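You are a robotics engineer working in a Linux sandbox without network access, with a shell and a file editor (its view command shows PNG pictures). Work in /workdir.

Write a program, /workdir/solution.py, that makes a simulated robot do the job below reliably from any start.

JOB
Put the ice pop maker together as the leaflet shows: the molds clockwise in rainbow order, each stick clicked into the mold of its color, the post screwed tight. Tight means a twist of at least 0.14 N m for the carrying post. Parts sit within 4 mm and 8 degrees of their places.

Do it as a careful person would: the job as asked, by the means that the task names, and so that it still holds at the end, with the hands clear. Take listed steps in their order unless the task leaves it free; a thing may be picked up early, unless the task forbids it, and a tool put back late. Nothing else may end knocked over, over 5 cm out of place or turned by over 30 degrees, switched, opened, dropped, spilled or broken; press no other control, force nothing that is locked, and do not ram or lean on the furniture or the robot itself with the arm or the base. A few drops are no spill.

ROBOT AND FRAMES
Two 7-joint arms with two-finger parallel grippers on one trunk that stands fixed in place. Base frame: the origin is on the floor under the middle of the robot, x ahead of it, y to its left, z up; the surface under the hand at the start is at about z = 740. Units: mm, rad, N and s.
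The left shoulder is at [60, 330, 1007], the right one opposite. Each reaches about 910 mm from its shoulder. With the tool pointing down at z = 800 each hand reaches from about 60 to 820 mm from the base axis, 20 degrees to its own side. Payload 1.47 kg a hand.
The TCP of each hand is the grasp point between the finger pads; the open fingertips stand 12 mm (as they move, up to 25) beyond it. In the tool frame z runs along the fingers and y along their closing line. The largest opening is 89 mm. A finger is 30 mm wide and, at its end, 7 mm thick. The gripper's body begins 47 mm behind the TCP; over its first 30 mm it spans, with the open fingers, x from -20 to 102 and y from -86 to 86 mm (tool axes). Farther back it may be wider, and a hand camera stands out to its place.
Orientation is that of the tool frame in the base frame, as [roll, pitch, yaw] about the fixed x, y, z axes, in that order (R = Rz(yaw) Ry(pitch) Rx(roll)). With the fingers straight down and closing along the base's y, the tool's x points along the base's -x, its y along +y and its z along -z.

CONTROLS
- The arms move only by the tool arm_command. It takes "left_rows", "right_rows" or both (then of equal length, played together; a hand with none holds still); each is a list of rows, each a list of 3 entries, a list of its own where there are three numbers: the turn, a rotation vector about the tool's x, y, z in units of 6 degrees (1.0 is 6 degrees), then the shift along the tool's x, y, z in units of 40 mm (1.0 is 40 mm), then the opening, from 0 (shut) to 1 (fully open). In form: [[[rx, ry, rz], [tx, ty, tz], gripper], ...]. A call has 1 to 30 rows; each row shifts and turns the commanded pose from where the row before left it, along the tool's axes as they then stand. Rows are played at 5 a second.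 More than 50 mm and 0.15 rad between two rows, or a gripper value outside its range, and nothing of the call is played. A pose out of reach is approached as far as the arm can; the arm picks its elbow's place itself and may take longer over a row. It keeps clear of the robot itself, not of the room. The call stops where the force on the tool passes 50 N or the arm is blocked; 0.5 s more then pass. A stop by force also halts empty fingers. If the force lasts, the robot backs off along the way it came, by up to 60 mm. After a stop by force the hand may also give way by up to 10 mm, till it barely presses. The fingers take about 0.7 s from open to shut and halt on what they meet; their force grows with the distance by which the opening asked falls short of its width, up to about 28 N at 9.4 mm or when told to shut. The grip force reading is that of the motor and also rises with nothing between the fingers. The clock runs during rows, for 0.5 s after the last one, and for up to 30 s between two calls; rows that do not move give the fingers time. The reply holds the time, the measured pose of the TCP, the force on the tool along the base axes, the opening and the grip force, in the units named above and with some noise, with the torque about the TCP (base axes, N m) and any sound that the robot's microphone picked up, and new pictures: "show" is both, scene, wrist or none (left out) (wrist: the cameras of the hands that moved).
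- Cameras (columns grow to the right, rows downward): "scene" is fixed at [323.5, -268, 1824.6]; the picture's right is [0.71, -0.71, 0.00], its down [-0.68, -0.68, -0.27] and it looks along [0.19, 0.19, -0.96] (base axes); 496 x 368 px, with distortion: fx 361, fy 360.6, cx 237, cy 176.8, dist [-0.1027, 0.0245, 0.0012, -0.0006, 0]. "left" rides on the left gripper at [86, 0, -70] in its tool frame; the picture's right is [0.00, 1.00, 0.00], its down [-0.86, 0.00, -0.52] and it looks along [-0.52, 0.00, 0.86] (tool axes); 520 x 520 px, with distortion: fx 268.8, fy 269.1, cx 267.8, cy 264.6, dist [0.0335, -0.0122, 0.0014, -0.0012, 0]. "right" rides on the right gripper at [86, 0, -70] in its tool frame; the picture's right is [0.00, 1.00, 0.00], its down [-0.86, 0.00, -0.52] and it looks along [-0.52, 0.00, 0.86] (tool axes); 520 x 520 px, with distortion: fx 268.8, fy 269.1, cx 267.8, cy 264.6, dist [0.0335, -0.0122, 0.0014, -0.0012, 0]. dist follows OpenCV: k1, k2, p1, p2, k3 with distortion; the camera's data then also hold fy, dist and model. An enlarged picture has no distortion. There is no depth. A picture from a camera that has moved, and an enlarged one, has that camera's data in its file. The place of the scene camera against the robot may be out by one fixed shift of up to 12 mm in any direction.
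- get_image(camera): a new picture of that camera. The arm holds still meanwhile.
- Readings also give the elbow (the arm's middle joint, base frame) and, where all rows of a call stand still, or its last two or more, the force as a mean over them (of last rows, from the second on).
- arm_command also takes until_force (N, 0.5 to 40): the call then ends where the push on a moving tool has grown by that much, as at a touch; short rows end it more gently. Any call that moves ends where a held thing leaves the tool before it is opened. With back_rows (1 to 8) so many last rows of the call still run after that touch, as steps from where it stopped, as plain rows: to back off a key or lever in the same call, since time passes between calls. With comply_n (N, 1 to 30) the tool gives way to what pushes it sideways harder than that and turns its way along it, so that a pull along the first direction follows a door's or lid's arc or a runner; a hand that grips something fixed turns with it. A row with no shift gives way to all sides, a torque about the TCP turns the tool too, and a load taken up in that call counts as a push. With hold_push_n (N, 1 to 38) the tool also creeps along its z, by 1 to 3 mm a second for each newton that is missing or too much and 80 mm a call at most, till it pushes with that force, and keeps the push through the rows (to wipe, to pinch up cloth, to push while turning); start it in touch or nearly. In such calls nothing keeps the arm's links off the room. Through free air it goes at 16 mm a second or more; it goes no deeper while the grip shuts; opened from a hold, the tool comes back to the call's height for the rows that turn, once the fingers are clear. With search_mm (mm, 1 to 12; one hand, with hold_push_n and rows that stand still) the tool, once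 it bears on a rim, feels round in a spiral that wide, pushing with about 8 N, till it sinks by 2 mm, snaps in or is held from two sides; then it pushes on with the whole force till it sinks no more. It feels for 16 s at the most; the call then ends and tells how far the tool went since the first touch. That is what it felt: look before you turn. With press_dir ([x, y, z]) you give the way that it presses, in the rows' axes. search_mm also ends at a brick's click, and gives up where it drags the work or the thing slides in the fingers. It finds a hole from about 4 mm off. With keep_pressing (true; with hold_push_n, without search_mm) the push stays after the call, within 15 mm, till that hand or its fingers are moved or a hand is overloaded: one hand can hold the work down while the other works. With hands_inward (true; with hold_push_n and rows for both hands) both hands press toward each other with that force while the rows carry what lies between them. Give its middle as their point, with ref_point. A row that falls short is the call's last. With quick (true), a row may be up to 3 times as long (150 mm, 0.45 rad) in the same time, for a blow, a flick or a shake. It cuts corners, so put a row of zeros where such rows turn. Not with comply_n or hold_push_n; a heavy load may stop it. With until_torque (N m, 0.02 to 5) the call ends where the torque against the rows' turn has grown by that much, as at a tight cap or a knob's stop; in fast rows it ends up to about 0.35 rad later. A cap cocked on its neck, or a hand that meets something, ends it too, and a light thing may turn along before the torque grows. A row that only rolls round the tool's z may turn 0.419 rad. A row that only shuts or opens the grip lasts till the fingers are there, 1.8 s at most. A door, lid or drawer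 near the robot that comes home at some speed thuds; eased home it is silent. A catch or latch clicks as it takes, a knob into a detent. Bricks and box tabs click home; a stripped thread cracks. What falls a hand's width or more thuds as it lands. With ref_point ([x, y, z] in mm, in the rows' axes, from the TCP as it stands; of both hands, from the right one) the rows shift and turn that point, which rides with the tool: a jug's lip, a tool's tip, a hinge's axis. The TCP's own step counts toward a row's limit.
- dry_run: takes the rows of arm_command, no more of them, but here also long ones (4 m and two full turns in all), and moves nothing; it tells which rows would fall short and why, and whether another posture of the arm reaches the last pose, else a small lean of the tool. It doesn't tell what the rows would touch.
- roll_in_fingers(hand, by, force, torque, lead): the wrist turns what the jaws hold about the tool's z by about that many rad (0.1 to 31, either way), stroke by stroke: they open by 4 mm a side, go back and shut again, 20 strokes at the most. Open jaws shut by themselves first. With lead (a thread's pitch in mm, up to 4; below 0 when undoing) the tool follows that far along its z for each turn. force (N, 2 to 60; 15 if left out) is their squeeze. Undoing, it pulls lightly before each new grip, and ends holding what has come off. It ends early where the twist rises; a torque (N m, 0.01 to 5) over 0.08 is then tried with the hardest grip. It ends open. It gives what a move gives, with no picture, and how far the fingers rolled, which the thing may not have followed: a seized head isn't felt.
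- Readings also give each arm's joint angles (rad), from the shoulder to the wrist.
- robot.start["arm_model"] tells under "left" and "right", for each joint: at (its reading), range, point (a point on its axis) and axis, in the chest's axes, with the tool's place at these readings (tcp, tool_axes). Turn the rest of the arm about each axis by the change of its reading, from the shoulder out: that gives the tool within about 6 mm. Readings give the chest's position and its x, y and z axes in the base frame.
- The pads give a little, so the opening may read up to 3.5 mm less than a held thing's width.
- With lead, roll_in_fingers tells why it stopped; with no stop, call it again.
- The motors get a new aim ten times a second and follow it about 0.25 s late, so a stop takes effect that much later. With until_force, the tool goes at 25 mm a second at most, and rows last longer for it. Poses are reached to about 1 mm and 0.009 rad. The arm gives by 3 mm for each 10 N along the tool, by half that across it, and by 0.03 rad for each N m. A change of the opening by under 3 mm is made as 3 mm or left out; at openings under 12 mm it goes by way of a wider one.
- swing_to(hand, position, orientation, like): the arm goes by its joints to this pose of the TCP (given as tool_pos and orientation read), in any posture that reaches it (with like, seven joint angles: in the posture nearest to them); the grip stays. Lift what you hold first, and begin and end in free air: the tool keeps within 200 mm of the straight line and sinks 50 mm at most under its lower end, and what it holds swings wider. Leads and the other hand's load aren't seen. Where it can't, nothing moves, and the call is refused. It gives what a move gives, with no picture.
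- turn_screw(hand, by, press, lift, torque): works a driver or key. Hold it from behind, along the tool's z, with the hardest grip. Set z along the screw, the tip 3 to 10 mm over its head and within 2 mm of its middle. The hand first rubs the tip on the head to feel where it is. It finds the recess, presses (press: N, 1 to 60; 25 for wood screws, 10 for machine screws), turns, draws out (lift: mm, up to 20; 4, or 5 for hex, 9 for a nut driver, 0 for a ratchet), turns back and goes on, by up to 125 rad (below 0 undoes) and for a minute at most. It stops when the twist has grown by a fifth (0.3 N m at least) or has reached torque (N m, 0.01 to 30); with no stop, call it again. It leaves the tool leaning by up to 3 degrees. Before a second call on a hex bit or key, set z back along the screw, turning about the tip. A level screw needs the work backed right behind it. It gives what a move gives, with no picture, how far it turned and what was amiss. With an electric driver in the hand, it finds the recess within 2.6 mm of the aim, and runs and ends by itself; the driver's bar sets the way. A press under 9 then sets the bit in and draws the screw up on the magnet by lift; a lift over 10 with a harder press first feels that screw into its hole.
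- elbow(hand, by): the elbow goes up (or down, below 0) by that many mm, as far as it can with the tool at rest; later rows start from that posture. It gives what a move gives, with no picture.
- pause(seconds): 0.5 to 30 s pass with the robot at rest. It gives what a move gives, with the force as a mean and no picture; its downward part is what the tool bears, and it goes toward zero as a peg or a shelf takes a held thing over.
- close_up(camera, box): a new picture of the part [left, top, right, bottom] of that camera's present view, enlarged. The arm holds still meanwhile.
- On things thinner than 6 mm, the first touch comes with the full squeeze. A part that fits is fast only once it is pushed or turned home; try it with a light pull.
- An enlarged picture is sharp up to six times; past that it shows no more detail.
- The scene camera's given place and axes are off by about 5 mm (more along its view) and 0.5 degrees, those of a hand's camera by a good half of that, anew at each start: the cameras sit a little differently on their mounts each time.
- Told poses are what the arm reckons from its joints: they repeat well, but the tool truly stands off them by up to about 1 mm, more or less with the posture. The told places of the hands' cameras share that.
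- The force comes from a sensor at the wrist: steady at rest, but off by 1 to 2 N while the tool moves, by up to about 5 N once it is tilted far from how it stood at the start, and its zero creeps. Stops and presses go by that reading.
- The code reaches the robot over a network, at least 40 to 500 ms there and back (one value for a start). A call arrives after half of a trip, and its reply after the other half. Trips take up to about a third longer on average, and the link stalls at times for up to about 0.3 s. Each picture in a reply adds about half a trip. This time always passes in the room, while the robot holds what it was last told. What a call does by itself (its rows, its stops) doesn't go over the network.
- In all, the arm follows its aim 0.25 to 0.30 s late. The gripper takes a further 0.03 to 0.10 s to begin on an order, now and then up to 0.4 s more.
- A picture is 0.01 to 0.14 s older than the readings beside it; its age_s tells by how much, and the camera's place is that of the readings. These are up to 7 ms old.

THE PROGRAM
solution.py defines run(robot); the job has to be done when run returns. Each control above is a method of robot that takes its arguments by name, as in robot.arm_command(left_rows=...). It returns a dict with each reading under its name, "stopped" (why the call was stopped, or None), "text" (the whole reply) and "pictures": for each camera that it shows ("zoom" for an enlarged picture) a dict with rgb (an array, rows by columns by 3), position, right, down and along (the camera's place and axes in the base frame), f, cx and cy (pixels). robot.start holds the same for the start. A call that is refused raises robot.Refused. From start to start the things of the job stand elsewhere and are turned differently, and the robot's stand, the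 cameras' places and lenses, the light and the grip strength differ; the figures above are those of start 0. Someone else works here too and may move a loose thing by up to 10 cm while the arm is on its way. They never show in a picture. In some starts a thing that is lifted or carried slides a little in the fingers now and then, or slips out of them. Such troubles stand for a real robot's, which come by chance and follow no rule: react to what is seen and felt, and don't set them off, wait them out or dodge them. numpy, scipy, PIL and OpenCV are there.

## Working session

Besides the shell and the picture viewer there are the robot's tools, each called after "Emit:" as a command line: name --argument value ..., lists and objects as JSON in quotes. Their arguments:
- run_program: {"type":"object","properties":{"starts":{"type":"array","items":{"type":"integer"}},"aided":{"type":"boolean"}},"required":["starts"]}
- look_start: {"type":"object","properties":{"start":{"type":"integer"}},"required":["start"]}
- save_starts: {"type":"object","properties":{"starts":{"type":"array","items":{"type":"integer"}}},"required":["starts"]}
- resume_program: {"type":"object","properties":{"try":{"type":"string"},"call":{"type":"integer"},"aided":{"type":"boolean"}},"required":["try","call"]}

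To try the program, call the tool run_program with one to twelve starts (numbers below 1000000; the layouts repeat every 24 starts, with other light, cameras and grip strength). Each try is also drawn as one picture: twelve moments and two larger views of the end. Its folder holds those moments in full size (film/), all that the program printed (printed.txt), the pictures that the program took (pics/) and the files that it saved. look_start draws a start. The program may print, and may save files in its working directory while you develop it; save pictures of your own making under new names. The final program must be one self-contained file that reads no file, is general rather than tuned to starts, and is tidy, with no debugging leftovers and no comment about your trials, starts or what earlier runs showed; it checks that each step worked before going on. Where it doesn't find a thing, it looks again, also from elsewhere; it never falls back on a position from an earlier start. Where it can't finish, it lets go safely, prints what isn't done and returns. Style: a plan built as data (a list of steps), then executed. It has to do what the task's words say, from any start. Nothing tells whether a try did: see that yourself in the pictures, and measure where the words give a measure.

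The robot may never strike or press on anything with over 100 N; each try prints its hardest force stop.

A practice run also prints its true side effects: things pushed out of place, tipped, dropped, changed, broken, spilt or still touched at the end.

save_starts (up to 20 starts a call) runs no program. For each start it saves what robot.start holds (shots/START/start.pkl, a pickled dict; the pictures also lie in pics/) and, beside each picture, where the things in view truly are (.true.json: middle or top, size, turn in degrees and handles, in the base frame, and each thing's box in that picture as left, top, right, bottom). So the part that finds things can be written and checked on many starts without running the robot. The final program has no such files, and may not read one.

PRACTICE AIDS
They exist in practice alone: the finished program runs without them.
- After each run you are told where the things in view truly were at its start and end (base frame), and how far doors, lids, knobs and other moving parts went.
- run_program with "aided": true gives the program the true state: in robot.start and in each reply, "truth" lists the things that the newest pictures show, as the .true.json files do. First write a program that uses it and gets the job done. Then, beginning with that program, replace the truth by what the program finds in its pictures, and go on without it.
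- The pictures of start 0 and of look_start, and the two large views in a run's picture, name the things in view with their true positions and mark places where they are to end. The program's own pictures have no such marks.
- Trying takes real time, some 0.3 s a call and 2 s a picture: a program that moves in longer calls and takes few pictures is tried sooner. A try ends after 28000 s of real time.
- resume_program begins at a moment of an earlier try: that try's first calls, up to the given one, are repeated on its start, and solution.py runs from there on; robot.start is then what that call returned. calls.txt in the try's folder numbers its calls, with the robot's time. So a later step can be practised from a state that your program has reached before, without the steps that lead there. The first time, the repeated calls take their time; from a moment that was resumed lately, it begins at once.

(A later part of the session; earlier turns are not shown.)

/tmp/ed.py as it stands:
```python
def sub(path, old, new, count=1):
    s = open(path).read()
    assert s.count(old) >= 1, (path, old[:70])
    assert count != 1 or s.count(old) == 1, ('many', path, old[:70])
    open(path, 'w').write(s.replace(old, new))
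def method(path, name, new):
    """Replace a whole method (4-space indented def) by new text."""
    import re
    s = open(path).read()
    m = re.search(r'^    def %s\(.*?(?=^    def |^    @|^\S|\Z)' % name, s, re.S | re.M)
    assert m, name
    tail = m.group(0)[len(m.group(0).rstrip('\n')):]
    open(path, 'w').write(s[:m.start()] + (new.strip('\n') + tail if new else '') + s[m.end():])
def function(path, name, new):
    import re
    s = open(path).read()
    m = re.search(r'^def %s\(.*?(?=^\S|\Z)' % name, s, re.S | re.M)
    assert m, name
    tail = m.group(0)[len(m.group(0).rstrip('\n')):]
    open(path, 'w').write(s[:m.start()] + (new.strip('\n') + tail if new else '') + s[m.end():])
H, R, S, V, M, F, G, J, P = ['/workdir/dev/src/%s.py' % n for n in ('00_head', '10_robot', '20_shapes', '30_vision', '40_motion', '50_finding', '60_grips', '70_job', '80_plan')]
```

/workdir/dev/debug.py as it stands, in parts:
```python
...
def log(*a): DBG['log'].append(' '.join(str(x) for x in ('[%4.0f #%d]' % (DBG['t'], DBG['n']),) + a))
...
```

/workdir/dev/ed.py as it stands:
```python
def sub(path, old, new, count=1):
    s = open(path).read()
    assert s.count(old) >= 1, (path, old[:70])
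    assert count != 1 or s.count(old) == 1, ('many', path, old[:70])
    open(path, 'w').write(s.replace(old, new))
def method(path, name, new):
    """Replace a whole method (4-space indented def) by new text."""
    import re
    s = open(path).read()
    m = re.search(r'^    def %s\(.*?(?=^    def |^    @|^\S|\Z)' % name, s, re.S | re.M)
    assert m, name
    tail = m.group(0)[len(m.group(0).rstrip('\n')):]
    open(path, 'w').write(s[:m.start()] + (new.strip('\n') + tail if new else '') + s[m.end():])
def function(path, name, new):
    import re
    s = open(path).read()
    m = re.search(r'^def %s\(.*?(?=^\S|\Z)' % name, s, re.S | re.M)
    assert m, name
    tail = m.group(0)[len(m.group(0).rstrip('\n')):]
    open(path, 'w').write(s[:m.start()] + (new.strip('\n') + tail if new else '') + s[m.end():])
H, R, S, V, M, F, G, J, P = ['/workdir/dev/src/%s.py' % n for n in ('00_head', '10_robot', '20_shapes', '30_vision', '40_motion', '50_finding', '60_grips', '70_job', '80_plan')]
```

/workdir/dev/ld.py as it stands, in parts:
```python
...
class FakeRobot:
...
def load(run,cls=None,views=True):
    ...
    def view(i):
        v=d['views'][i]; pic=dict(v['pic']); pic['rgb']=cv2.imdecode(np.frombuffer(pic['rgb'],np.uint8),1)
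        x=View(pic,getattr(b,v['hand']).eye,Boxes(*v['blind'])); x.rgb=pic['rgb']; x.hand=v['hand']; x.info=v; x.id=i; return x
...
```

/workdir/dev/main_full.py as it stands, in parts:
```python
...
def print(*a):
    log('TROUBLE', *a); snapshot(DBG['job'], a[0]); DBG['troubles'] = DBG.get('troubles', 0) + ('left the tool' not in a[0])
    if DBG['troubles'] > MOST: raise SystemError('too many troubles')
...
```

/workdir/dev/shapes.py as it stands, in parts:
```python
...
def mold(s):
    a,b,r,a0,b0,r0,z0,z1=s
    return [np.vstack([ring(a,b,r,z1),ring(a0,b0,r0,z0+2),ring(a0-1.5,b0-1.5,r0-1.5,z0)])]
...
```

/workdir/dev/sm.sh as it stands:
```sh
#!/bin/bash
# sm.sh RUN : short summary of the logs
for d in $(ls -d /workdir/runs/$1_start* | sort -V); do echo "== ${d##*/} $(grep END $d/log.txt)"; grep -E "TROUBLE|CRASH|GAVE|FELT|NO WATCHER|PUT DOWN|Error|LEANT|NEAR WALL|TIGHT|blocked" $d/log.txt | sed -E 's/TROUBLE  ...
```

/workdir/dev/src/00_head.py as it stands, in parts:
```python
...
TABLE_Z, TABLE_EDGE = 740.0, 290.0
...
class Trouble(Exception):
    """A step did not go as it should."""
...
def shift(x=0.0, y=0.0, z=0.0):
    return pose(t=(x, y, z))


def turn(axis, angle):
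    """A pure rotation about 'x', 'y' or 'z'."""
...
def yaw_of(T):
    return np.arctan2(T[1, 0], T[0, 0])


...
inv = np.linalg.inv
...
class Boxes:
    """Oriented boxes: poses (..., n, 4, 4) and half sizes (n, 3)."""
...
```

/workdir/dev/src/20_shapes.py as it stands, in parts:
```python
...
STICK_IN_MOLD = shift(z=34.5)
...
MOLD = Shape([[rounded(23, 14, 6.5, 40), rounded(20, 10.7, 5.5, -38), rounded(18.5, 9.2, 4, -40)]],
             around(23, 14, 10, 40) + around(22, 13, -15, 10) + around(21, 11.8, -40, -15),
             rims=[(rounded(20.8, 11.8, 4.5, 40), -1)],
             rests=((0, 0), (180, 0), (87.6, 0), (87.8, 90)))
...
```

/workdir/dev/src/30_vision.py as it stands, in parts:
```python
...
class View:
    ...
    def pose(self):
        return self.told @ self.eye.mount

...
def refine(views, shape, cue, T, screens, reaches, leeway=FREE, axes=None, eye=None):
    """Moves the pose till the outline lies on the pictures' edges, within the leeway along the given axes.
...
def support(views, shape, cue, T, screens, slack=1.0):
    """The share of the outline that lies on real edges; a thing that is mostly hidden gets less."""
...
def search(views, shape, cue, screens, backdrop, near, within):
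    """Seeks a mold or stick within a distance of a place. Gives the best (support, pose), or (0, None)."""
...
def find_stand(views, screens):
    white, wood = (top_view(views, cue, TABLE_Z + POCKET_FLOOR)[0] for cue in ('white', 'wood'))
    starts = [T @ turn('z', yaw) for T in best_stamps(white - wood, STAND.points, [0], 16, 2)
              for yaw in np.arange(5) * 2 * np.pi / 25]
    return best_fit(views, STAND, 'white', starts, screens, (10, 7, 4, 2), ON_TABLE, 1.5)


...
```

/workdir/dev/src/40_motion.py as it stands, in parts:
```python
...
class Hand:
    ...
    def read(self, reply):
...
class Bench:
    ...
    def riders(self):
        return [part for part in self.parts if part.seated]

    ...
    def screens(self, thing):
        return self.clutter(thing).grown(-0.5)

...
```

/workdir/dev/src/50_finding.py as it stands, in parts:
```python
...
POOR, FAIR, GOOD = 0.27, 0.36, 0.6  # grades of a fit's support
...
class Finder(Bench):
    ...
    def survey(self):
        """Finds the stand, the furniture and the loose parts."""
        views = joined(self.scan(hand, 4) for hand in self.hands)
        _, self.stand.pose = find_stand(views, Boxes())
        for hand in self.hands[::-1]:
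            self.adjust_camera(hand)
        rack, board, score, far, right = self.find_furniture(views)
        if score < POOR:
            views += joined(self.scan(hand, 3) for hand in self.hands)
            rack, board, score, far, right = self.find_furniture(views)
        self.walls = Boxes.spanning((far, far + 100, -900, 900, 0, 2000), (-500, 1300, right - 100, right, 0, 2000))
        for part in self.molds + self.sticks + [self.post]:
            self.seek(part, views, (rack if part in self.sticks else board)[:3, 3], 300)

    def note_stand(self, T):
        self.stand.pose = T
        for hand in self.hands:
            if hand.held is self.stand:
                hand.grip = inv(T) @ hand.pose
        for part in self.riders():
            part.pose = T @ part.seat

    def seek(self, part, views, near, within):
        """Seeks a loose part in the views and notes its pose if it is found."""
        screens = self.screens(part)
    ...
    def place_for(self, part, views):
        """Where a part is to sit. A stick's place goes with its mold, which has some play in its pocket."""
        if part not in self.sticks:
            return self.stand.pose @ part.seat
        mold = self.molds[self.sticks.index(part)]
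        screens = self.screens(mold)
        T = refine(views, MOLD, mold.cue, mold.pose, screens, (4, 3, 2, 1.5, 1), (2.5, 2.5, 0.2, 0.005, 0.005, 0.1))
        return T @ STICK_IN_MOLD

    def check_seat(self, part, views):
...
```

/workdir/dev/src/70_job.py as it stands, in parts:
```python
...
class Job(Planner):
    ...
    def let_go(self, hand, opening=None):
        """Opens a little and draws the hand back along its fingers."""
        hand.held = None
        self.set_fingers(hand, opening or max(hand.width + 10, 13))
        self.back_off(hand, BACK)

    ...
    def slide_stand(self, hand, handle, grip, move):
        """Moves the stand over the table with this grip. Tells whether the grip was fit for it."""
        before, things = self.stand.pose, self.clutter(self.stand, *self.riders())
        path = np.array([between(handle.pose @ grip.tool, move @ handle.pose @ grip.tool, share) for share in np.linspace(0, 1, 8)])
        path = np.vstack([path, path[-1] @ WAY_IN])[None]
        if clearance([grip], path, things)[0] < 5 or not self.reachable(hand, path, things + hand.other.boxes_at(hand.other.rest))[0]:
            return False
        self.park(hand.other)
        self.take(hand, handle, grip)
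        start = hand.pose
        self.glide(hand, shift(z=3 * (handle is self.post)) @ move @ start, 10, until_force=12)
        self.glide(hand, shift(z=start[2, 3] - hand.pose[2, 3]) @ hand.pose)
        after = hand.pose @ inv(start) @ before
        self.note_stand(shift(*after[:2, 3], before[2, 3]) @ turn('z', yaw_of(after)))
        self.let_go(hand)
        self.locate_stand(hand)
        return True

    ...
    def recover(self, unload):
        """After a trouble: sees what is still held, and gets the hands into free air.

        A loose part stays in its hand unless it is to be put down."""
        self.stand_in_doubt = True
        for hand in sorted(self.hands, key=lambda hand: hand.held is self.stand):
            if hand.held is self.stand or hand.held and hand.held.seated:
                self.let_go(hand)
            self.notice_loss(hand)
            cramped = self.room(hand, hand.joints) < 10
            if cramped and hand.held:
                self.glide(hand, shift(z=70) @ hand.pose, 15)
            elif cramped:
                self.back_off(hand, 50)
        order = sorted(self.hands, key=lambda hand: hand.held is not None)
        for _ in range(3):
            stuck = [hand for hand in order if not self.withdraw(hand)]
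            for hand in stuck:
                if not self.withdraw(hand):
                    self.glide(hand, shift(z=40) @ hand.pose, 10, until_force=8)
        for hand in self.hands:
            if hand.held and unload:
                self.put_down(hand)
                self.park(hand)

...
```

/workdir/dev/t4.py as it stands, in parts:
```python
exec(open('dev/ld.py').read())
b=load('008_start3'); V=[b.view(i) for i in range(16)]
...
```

```bash
cd /workdir && dev/sm.sh 027 170; for s in 4 2 9; do echo "-- $s"; grep -E "roll|post down|seat post" runs/027_start$s/log.txt | cut -c1-110; done; grep -c "heard: snap" runs/027_start*/log.txt; grep -h heard runs/027_start*/log.txt | grep -v snap
```

```text
== 027_start2 [1319 #654] END 11 cpu 177 MB 297
[ 266 #107] post: INJECTED
[ 478 #176] post: the post is not screwed home
[1087 #520] NO WATCHER
== 027_start4 [1238 #568] END 11 cpu 150 MB 299
[ 277 #107] post: INJECTED
[ 462 #161] post: the post is not screwed home
[1098 #490] FELT 2.5 [-2.9  2.8  8.6] [-5.  -4.2  4.8] [-2.1  1.3  0.3] time: 1097.7
== 027_start9 [1334 #662] END 11 cpu 142 MB 309
[ 251 #103] post: INJECTED
[ 432 #157] post: the post is not screwed home
[ 664 #277] yellow mold: the yellow mold is not where it was
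-- 4
[ 258 #104] roll 1 None 914.6
[ 272 #106] roll 2 None 914.1
[ 344 #137] roll 4 None 911.8
[ 357 #139] roll 5 None 910.6
[ 371 #141] roll 6 None 910.1
[ 384 #143] roll 7 None 910.3
[ 397 #145] roll 8 None 907.3
[ 411 #147] roll 9 None 906.5
[ 424 #149] roll 10 None 906.1
[ 445 #151] stopped roll_in_fingers the twist at the wrist rose to the torque asked for
[ 445 #151] roll 11 the twist at the wrist rose to the torque asked for 905.6
[ 454 #156] post down True -0.3 err [-2.2 -0.4 -0.8] tilt 0/0
[ 462 #161] seat post True [43] 0.81 [ 0.4 -0.   0.4] [ 0.  -0.2 -0. ] err [-3.1 -0.8 -0.8] tilt 0/0
[ 529 #186] stopped roll_in_fingers the twist at the wrist rose to the torque asked for
[ 529 #186] roll 12 the twist at the wrist rose to the torque asked for 910.6
[ 539 #191] post down True -0.1 err [-0.7 -0.3 -0.9] tilt 1/0
[ 547 #196] seat post True [50] 0.81 [0.9 0.  0.8] [ 0.  -0.1  0. ] err [-3.9 -0.4 -1.1] tilt 1/0
[1235 #567] seat post True [161, 162] 0.63 [0.2 0.3 0.7] [-0.6  0.2 -0. ] err [-1.9  0.3 -1.1] tilt 1/0
-- 2
[ 248 #104] roll 1 None 914.6
[ 262 #106] roll 2 None 914.2
[ 362 #152] roll 4 None 912.0
[ 375 #154] roll 5 None 911.1
[ 388 #156] roll 6 None 910.4
[ 402 #158] roll 7 None 909.4
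[ 414 #160] roll 8 None 909.0
[ 428 #162] roll 9 None 908.5
[ 441 #164] roll 10 None 907.3
[ 462 #166] stopped roll_in_fingers the twist at the wrist rose to the torque asked for
[ 462 #166] roll 11 the twist at the wrist rose to the torque asked for 906.9
[ 470 #171] post down True 0.4 err [-0.1 -0.7 -0.6] tilt 0/0
[ 478 #176] seat post True [46] 0.80 [ 0.3 -0.1 -0.1] [0. 0. 0.] err [-1.8 -1.4 -0.6] tilt 0/0
[ 542 #202] stopped roll_in_fingers the twist at the wrist rose to the torque asked for
[ 542 #202] roll 12 the twist at the wrist rose to the torque asked for 911.4
[ 550 #207] post down True 0.2 err [ 0.8 -0.3 -0.7] tilt 0/0
[ 558 #212] seat post True [53] 0.79 [ 0.2 -0.1  0.3] [-0.  0.  0.] err [-0.8 -1.  -0.7] tilt 0/0
[1317 #653] seat post True [178, 179] 0.70 [-0.2 -0.4  0.2] [ 0.  0. -0.] err [ 0.5 -0.4 -0.7] tilt 0/0
-- 9
[ 232 #100] roll 1 None 913.8
[ 246 #102] roll 2 None 913.5
[ 314 #133] roll 4 None 912.2
[ 328 #135] roll 5 None 911.7
[ 341 #137] roll 6 None 910.9
[ 354 #139] roll 7 None 910.3
[ 367 #141] roll 8 None 909.7
[ 380 #143] roll 9 None 908.8
[ 394 #145] roll 10 None 908.2
[ 414 #147] stopped roll_in_fingers the twist at the wrist rose to the torque asked for
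[ 414 #147] roll 11 the twist at the wrist rose to the torque asked for 907.8
[ 423 #152] post down True -0.7 err [-0.2 -1.3 -0.4] tilt 0/0
[ 432 #157] seat post True [41] 0.83 [ 0.5 -0.1  0.1] [0.  0.1 0. ] err [-1.6 -0.7 -0.5] tilt 0/0
[ 498 #183] stopped roll_in_fingers the twist at the wrist rose to the torque asked for
[ 498 #183] roll 12 the twist at the wrist rose to the torque asked for 911.5
[ 507 #188] post down True -0.5 err [-1.9 -0.4 -1.1] tilt 0/0
[ 515 #193] seat post True [48] 0.82 [ 0.7 -0.   0.3] [0.  0.1 0. ] err [-3.  -1.3 -1.1] tilt 0/0
[1331 #661] seat post True [184, 185] 0.59 [0.4 0.9 1.5] [-0.3 -0.  -0. ] err [-0.9  0.5 -1.1] tilt 0/0
runs/027_start2/log.txt:5
runs/027_start4/log.txt:5
runs/027_start9/log.txt:5
```

```bash
cd /workdir && grep -E "#(4[5-9][0-9]|50[0-5])\]" runs/027_start4/log.txt | cut -c1-190; echo; grep -E "#5[0-3][0-9]\]" runs/027_start2/log.txt | cut -c1-190
```

```text
[1016 #456] stand True [131, 132] [2.  1.4 0. ] [-0.  -0.   0.6] err [ 0.8 -0.1 -1.1] tilt 1/0
[1016 #456] grip right [131, 132] gap 20.3 score  0.65 moved [ 0.  -0.9 -1.2] [-1.3  0.2  0.3] err [ 0.8  0.3 -0.7] tilt 1/1
[1016 #456] mold at [ 0.1 -0.8  0.1] [ 0. -0. -0.] err [ 0.4 -0.  -1.5] tilt 1/0
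[1026 #459] stopped arm_command stopped in row 9 (right hand): touch
[1026 #459] lowered 2.3 [-0.8  0.1  1.9]
[1030 #462] heard: snap [-2.   0.  15.4]
[1036 #468] stand True [133, 134] [-0.1  0.2  0. ] [-0.  -0.  -0.1] err [ 0.9  0.  -1.1] tilt 1/0
[1036 #468] seat yellow stick True [133, 134] 0.65 [-0.9 -1.6  0.9] [ 0.2 -0.3 -0.3] err [-1.  -0.8 -2.1] tilt 1/0
[1046 #473] located green stick err [-0.1 -0.6  0.7] tilt 0/0 ['135:0.82', '136:0.80']
[1046 #473] pick green stick right w20 play7 cost0.0 z26 lean0 tilt 0
[1072 #486] stand True [140, 141] [ 0.5 -1.   0. ] [-0.  -0.   0.1] err [ 0.4 -0.9 -1.1] tilt 1/0
[1072 #486] grip right [140, 141] gap 20.3 score  0.71 moved [-0.1 -0.9  0.2] [-0.7 -0.3 -1.3] err [-0.7 -0.2 -0.2] tilt 0/1
[1072 #486] mold at [ 0.4 -1.1  0.1] [ 0.  -0.  -0.5] err [ 0.2  0.3 -1.5] tilt 1/0
[1080 #489] stopped arm_command stopped in row 6 (right hand): touch
[1080 #489] lowered 7.2 [-1.   0.6  0.4]
[1098 #490] FELT 2.5 [-2.9  2.8  8.6] [-5.  -4.2  4.8] [-2.1  1.3  0.3] time: 1097.7
[1100 #492] heard: snap [-2.   3.6 15.5]
[1108 #498] stand True [142, 143] [0.6 0.  0. ] [-0.  -0.   0.2] err [-0.3 -0.4 -1.1] tilt 1/0
[1108 #498] seat green stick True [142, 143] 0.69 [ 1.2 -0.8  1.6] [-0.5  0.1 -0.1] err [-0.8 -1.2 -2.1] tilt 1/0
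[1121 #504] located blue stick err [ 0.2 -0.6 -0.5] tilt 90/90 ['144:0.82', '145:0.82']
[1121 #504] pick blue stick right w12 play7 cost6.0 z6 lean90 tilt 0

[1062 #505] grip right [141, 142] gap 14.1 score  0.80 moved [-0.  -0.5  0.5] [ 0.1 -0.1  0.1] err [-0.1  0.6  1.2] tilt 40/40
[1075 #513] grip left [143, 144] gap 18.9 score  0.56 moved [-0.3 -0.8 -0.6] [ 0.8  0.  -0. ] err [0.2 0.8 0. ] tilt 41/40
[1082 #516] REFUSED swing_to it found no way there; nothing moved
[1087 #520] NO WATCHER
[1087 #521] stand True [146] [-0.5  0.4  0. ] [0.  0.  0.2] err [-0.3  0.  -0.7] tilt 0/0
[1087 #521] grip left [146] gap 19.5 score  0.62 moved [0.5 1.5 0.6] [ 1.9 -0.3  0. ] err [-0.3  0.6  0.9] tilt 2/1
[1087 #521] mold at [ 0.1 -0.4  0. ] [ 0.  -0.   0.3] err [ 0.7  0.4 -0.7] tilt 0/0
[1100 #524] stopped arm_command stopped in row 9 (left hand): touch
[1100 #524] lowered 4.3 [0.6 0.2 0.5]
[1106 #529] heard: snap [-1.9  0.7 25.1]
[1112 #534] stand True [147] [0.1 0.  0. ] [0.  0.  0.1] err [-0.2 -0.  -0.7] tilt 0/0
[1112 #534] seat yellow stick True [147] 0.69 [0.7 0.3 1.7] [-0.1  0.1  0.5] err [ 0.8 -0.1 -1.2] tilt 0/0
```

```bash
cd /workdir && cat > dev/t8.py <<'EOF'
exec(open('dev/ld.py').read())
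import os,re
out=[]
for p in sorted(glob.glob('runs/02[457]_*/log.txt')):
    r=p.split('/')[1]; b=load(r); L=open(p).read().split('\n')
    for k,l in enumerate(L):
        if 'mold at' in l:
            ids=eval(re.search(r'grip \w+ (\[.*?\])',L[k-1]).group(1)); V=[b.view(i) for i in ids]
            th=b.d['views'][ids[-1]+1]['things']; th0=V[-1].info['things']
            for n,T in th0.items(): b.by[n].pose=T
            st=min(b.sticks,key=lambda s: np.linalg.norm(s.pose[:3,3]-V[0].info['tool'][:3,3]) if s.pose is not None else 1e9)
            m=b.molds[b.sticks.index(st)]; sc=b.screens(m)
            T=refine(V,MOLD,m.cue,m.pose,sc,(4,3,2,1.5,1),(2.5,2.5,0.2,0.005,0.005,0.1))
            # the same with a wrong colour, as a stand-in for an empty pocket
            U=shift(0,0,0)@m.pose@shift(y=45); U=refine(V,MOLD,m.cue,U,sc,(4,3,2,1.5,1),(2.5,2.5,0.2,0.005,0.005,0.1))
            out.append((round(support(V,MOLD,m.cue,T,sc),2),round(support(V,MOLD,m.cue,U,sc),2),len(V)))
print(sorted(o[0] for o in out)[:12], sorted(o[1] for o in out)[-8:], [o for o in out if o[2]==1], len(out))
EOF
python3 dev/t8.py; python3 -m pyflakes --version 2>&1 | head -1; awk 'length>125' dev/src/*.py | wc -l; awk 'length>135' dev/src/*.py | wc -l
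```

```text
[np.float64(0.6), np.float64(0.6), np.float64(0.64), np.float64(0.66), np.float64(0.67), np.float64(0.67), np.float64(0.68), np.float64(0.68), np.float64(0.68), np.float64(0.69), np.float64(0.7), np.float64(0.71)] [np.float64(0.14), np.float64(0.14), np.float64(0.14), np.float64(0.14), np.float64(0.15), np.float64(0.16), np.float64(0.16), np.float64(0.16)] [(np.float64(0.76), np.float64(0.13), 1)] 68
python3.13: No module named pyflakes
22
2
```

```bash
cd /workdir && cat > dev/e1.py <<'EOF'
exec(open('dev/ed.py').read())
method(F,'note_stand','''
    def note_stand(self, T):
        """Notes where the stand is; it is flat on the table, however a hand that holds it may give."""
        self.stand.pose = T = shift(*T[:2, 3], TABLE_Z) @ turn('z', yaw_of(T))
        for hand in self.hands:
            if hand.held is self.stand:
                hand.grip = inv(T) @ hand.pose
        for part in self.riders():
            part.pose = T @ part.seat
''')
sub(J,'''        after = hand.pose @ inv(start) @ before
        self.note_stand(shift(*after[:2, 3], before[2, 3]) @ turn('z', yaw_of(after)))
''','''        self.note_stand(hand.pose @ inv(start) @ before)
''')
sub(J,'''            if hand.held is self.stand or hand.held and hand.held.seated:
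                self.let_go(hand)
''','''            if hand.held is self.stand or hand.held and hand.held.seated:
                self.let_go(hand)
                self.note_stand(self.stand.pose)
''')
sub(F,'''        return T @ STICK_IN_MOLD
''','''        if support(views, MOLD, mold.cue, T, screens) < POOR:
            raise Trouble(f'the {mold.name} is not seen in its pocket')
        return T @ STICK_IN_MOLD
''')
sub(F,'''        _, self.stand.pose = find_stand(views, Boxes())
''','''        score, T = find_stand(views, Boxes())
        if score < 0.2:
            raise Trouble('the stand is not to be seen')
        self.note_stand(T)
''')
EOF
python3 dev/e1.py; awk 'length>120 {print FILENAME":"FNR": "$0}' dev/src/*.py | sed 's|dev/src/||' | cut -c1-190
```

```text
10_robot.py:65:         spans = np.reshape([span for _, span in LINKS], (-1, 3, 2)) * np.array([1, np.sign(self.shoulder[1]), 1])[:, None]
10_robot.py:85:         return T[:, 6] @ self.tool, (turns @ self.points[..., None])[..., 0] + T[..., :3, 3], (turns @ self.axes[..., None])[..., 0]
20_shapes.py:73:                 Boxes([turn('y', 0.492) @ shift(40, 0, 150)], [(40, 210, 150)]) + Boxes.spanning((0, 195, -210, 210, 0, 4)))
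30_vision.py:34:             grid = cv2.initUndistortRectifyMap(K, np.array(picture['dist']), None, ideal, rgb.shape[1::-1], cv2.CV_32FC1)
30_vision.py:82:                 like = step_up(u + v - 0.28, 0.15) * step_up(0.8 - strength, 0.1) * step_up(0.15 - np.abs(u - 0.55 * v), 0.1)
30_vision.py:306:         if overlap > 0.25 and len(tried) < 12 and all(gap > 8 or angle > 0.2 for gap, angle in (apart(T, U) for U in tried)):
30_vision.py:404:         view.cues['cloth'] = step_up(np.minimum(*(cv2.blur(view.cue(cue), (15, 15)) for cue in ('red', 'white'))) - 0.1, 0.06)
40_motion.py:82:         self.walls = Boxes.spanning((270, 1300, -900, 900, TABLE_Z, TABLE_Z + 140), (740, 1300, -900, 900, TABLE_Z, 1010),
40_motion.py:126:             return [pose(Rot.from_rotvec(lean * np.cross(UP, inward)).as_matrix() @ P[:3, :3], P[:3, 3] + UP * up + inward * back)
40_motion.py:130:         turned = [[np.r_[q[0][:6], goal[6]]] for q in firsts[:-1]] + [[np.r_[q[0][:6], hand.joints[6]]] for q in lasts[:-1]]
40_motion.py:138:         q = np.vstack([np.linspace(a, b, int(np.abs(b - a) @ (9, 9, 6, 7, 4, 4, 2) * 2) + 2) for a, b in zip(way, way[1:])])
40_motion.py:225:             picture = self.call('close_up', camera=hand.name, box=corner + [c + size for c in corner])['pictures']['zoom']
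40_motion.py:246:         in_view &= (np.abs(seen[..., :2]).max(2) < 0.85 * seen[..., 2]) & (np.linalg.norm(seen, axis=2) < 1.45 * distance)
40_motion.py:257:             if min(self.room(hand, q[k]), hand.tool_boxes().at(tools[k]).gap(screens)[0] - 6) > 22 and self.travel(hand, tools[k]):
50_finding.py:93:             score, T = search(views, part.shape, part.cue, screens, sum(mates, self.leaflet + self.cloth.grown(-8)), near, within)
50_finding.py:150:         T = refine(views, STAND, 'white', self.stand.pose, screens, (7, 4, 3, 2, 1.5), (10, 10, 0.001, 1e-5, 1e-5, 0.2), eye=eye)
50_finding.py:170:                 return sum(support(views, MOLD, m.cue, S @ m.seat, Boxes(), 4.0) for m in molds) - 0.01 * apart(S, self.stand.pose)[1]
50_finding.py:204:         """Fits a part that was set in, and tells whether it is home. The post is seated as soon as it stands on its stud."""
60_grips.py:54:     gaps = np.minimum(clearance(snug, tools_of(grips), shape.boxes, enough=2), clearance(grips, tools_of(grips) @ WAY_IN, shape.boxes, enough=2))
60_grips.py:60:     MOLD: joined(grips_at(spot(z), 43.6 + z / 14, 0) + grips_at(spot(z, ACROSS), 25.6 + z / 13, 0.3) for z in (32, 12, -8, -27)),
60_grips.py:68:                  for spin in ALL_ROUND[:18] for z, width, cost in ((-25, 14, 1), (0, 14, 0), (22, 14, 0), (62, 31.6, 2))),
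60_grips.py:69:     STAND: joined(grips_at(pocket @ shift(0, 3, 27), 50.5, 0, np.linspace(-1.04, 1.04, 21), (10,)) for pocket in POCKETS)}
60_grips.py:116:             lambda g, T: (1.0 * self.reachable(hand, np.hstack([T, T @ WAY_IN[-1], rise[-1] @ T]), clutter + self.table), 0.5, 0, 0))
60_grips.py:121:         return sorted((grip.but(3 * self.setbacks(thing.pose @ grip.tool)) for grip in grips), key=lambda grip: grip.cost)
60_grips.py:154:         gaps = np.minimum(clearance(grips, tools_of(grips) @ WAY_IN, shut), clearance(grips, tools_of(grips), leaving, False))
60_grips.py:155:         return sorted((grip.but(0.5 * max(10 - gap, 0)) for grip, gap in zip(grips, gaps) if gap > 3), key=lambda grip: grip.cost)
60_grips.py:160:         middle = frame(a + b + 0.01 * taking.tool[:3, 0], hand.side * (a - b) + 1e-6, (giving.tool + taking.tool)[:3, 3] / 2)
60_grips.py:162:                     shift(x, y, z) @ turn('z', yaw) @ turn('y', -pitch) @ turn('x', roll) @ frame(-UP, (0, -1, 0)) @ inv(middle))
60_grips.py:163:                    for x in (440, 505, 570) for y in (-130, 0, 130) for z in (880, 940, 1000) for pitch in (0, 0.45, 0.9, 1.35)
60_grips.py:171:                     batch = batch[(clearance([grip] * len(batch), tools, things, enough=30) > 25) & self.reachable(arm, tools, things)]
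60_grips.py:173:                 links = [arm.chain.links(arm.chain.inverse(H @ grip.tool)[0]) for arm, grip in ((hand, giving), (hand.other, taking))]
60_grips.py:190:             sideways = [g for g in GRIPS[part.shape] if g.tool[2, 3] < 5 and abs(g.tool[2, 2]) < 0.4 or g.tool[2, 2] > 0.6]
60_grips.py:200:         options = sorted(((grip, hand) for hand in self.hands for grip in self.picks(hand, part)), key=lambda o: o[0].cost)
60_grips.py:216:         """The grips on the stand, after a move of it, that leave room to turn the post; first those from the hand's side."""
60_grips.py:220:         grips = self.picks(hand, self.stand, (SCREWING_ROOM.at(there) + screwing + self.clutter(self.stand)).grown(margin))
60_grips.py:227:         shifts = np.array([np.eye(4)] + [shift(x - here[0, 3], y) for x in range(430, 680, 20) for y in range(-120, 121, 15)])
60_grips.py:234:         missed = sum((~hand.chain.inverse(shifts[:, None] @ here @ work)[1]).reshape(len(shifts), -1).sum(1) for hand in self.hands)
60_grips.py:237:         costs = 2 * missed + near_edge + 1.5 * (lengths > 0) + lengths / 150 + (60 - body.at(shifts).gap(things, 60)) / 30
60_grips.py:258:         return tools[self.reachable(hand, np.hstack([tools, shift(z=60) @ tools, tools @ WAY_IN[-1]]), things), 0] if len(tools) else tools
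70_job.py:63:         """Looks whether a thing is where it was seen; if the camera is too low or blocked to tell, it is taken to be."""
70_job.py:151:         options = sorted(((grip, hand) for hand in free for grip in self.picks(hand, handle)), key=lambda o: o[0].cost)[:40]
70_job.py:154:                 if np.allclose(move, np.eye(4)) or any(self.slide_stand(hand, handle, grip, move) for grip, hand in options):
70_job.py:161:         path = np.array([between(handle.pose @ grip.tool, move @ handle.pose @ grip.tool, share) for share in np.linspace(0, 1, 8)])
70_job.py:163:         if clearance([grip], path, things)[0] < 5 or not self.reachable(hand, path, things + hand.other.boxes_at(hand.other.rest))[0]:
70_job.py:181:             if self.travel(hand, shift(z=HOVER[part.shape]) @ self.stand.pose @ part.seat @ turn('z', spin) @ hand.grip):
70_job.py:192:         if hand.other.held or self.find_view(hand.other, points, 260, [self.look(hand)], screens, rolled=0, spread=1.35):
70_job.py:299:             stopped = self.call('roll_in_fingers', hand=hand.name, by=STROKE, lead=THREAD_PITCH, torque=TIGHT)['stopped']
70_job.py:332:             if self.snaps > snaps or hand.force[2] > CLICK_FORCE or self.glide(hand, shift(z=-depth) @ touch, 3, still=1)['stopped']:
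```

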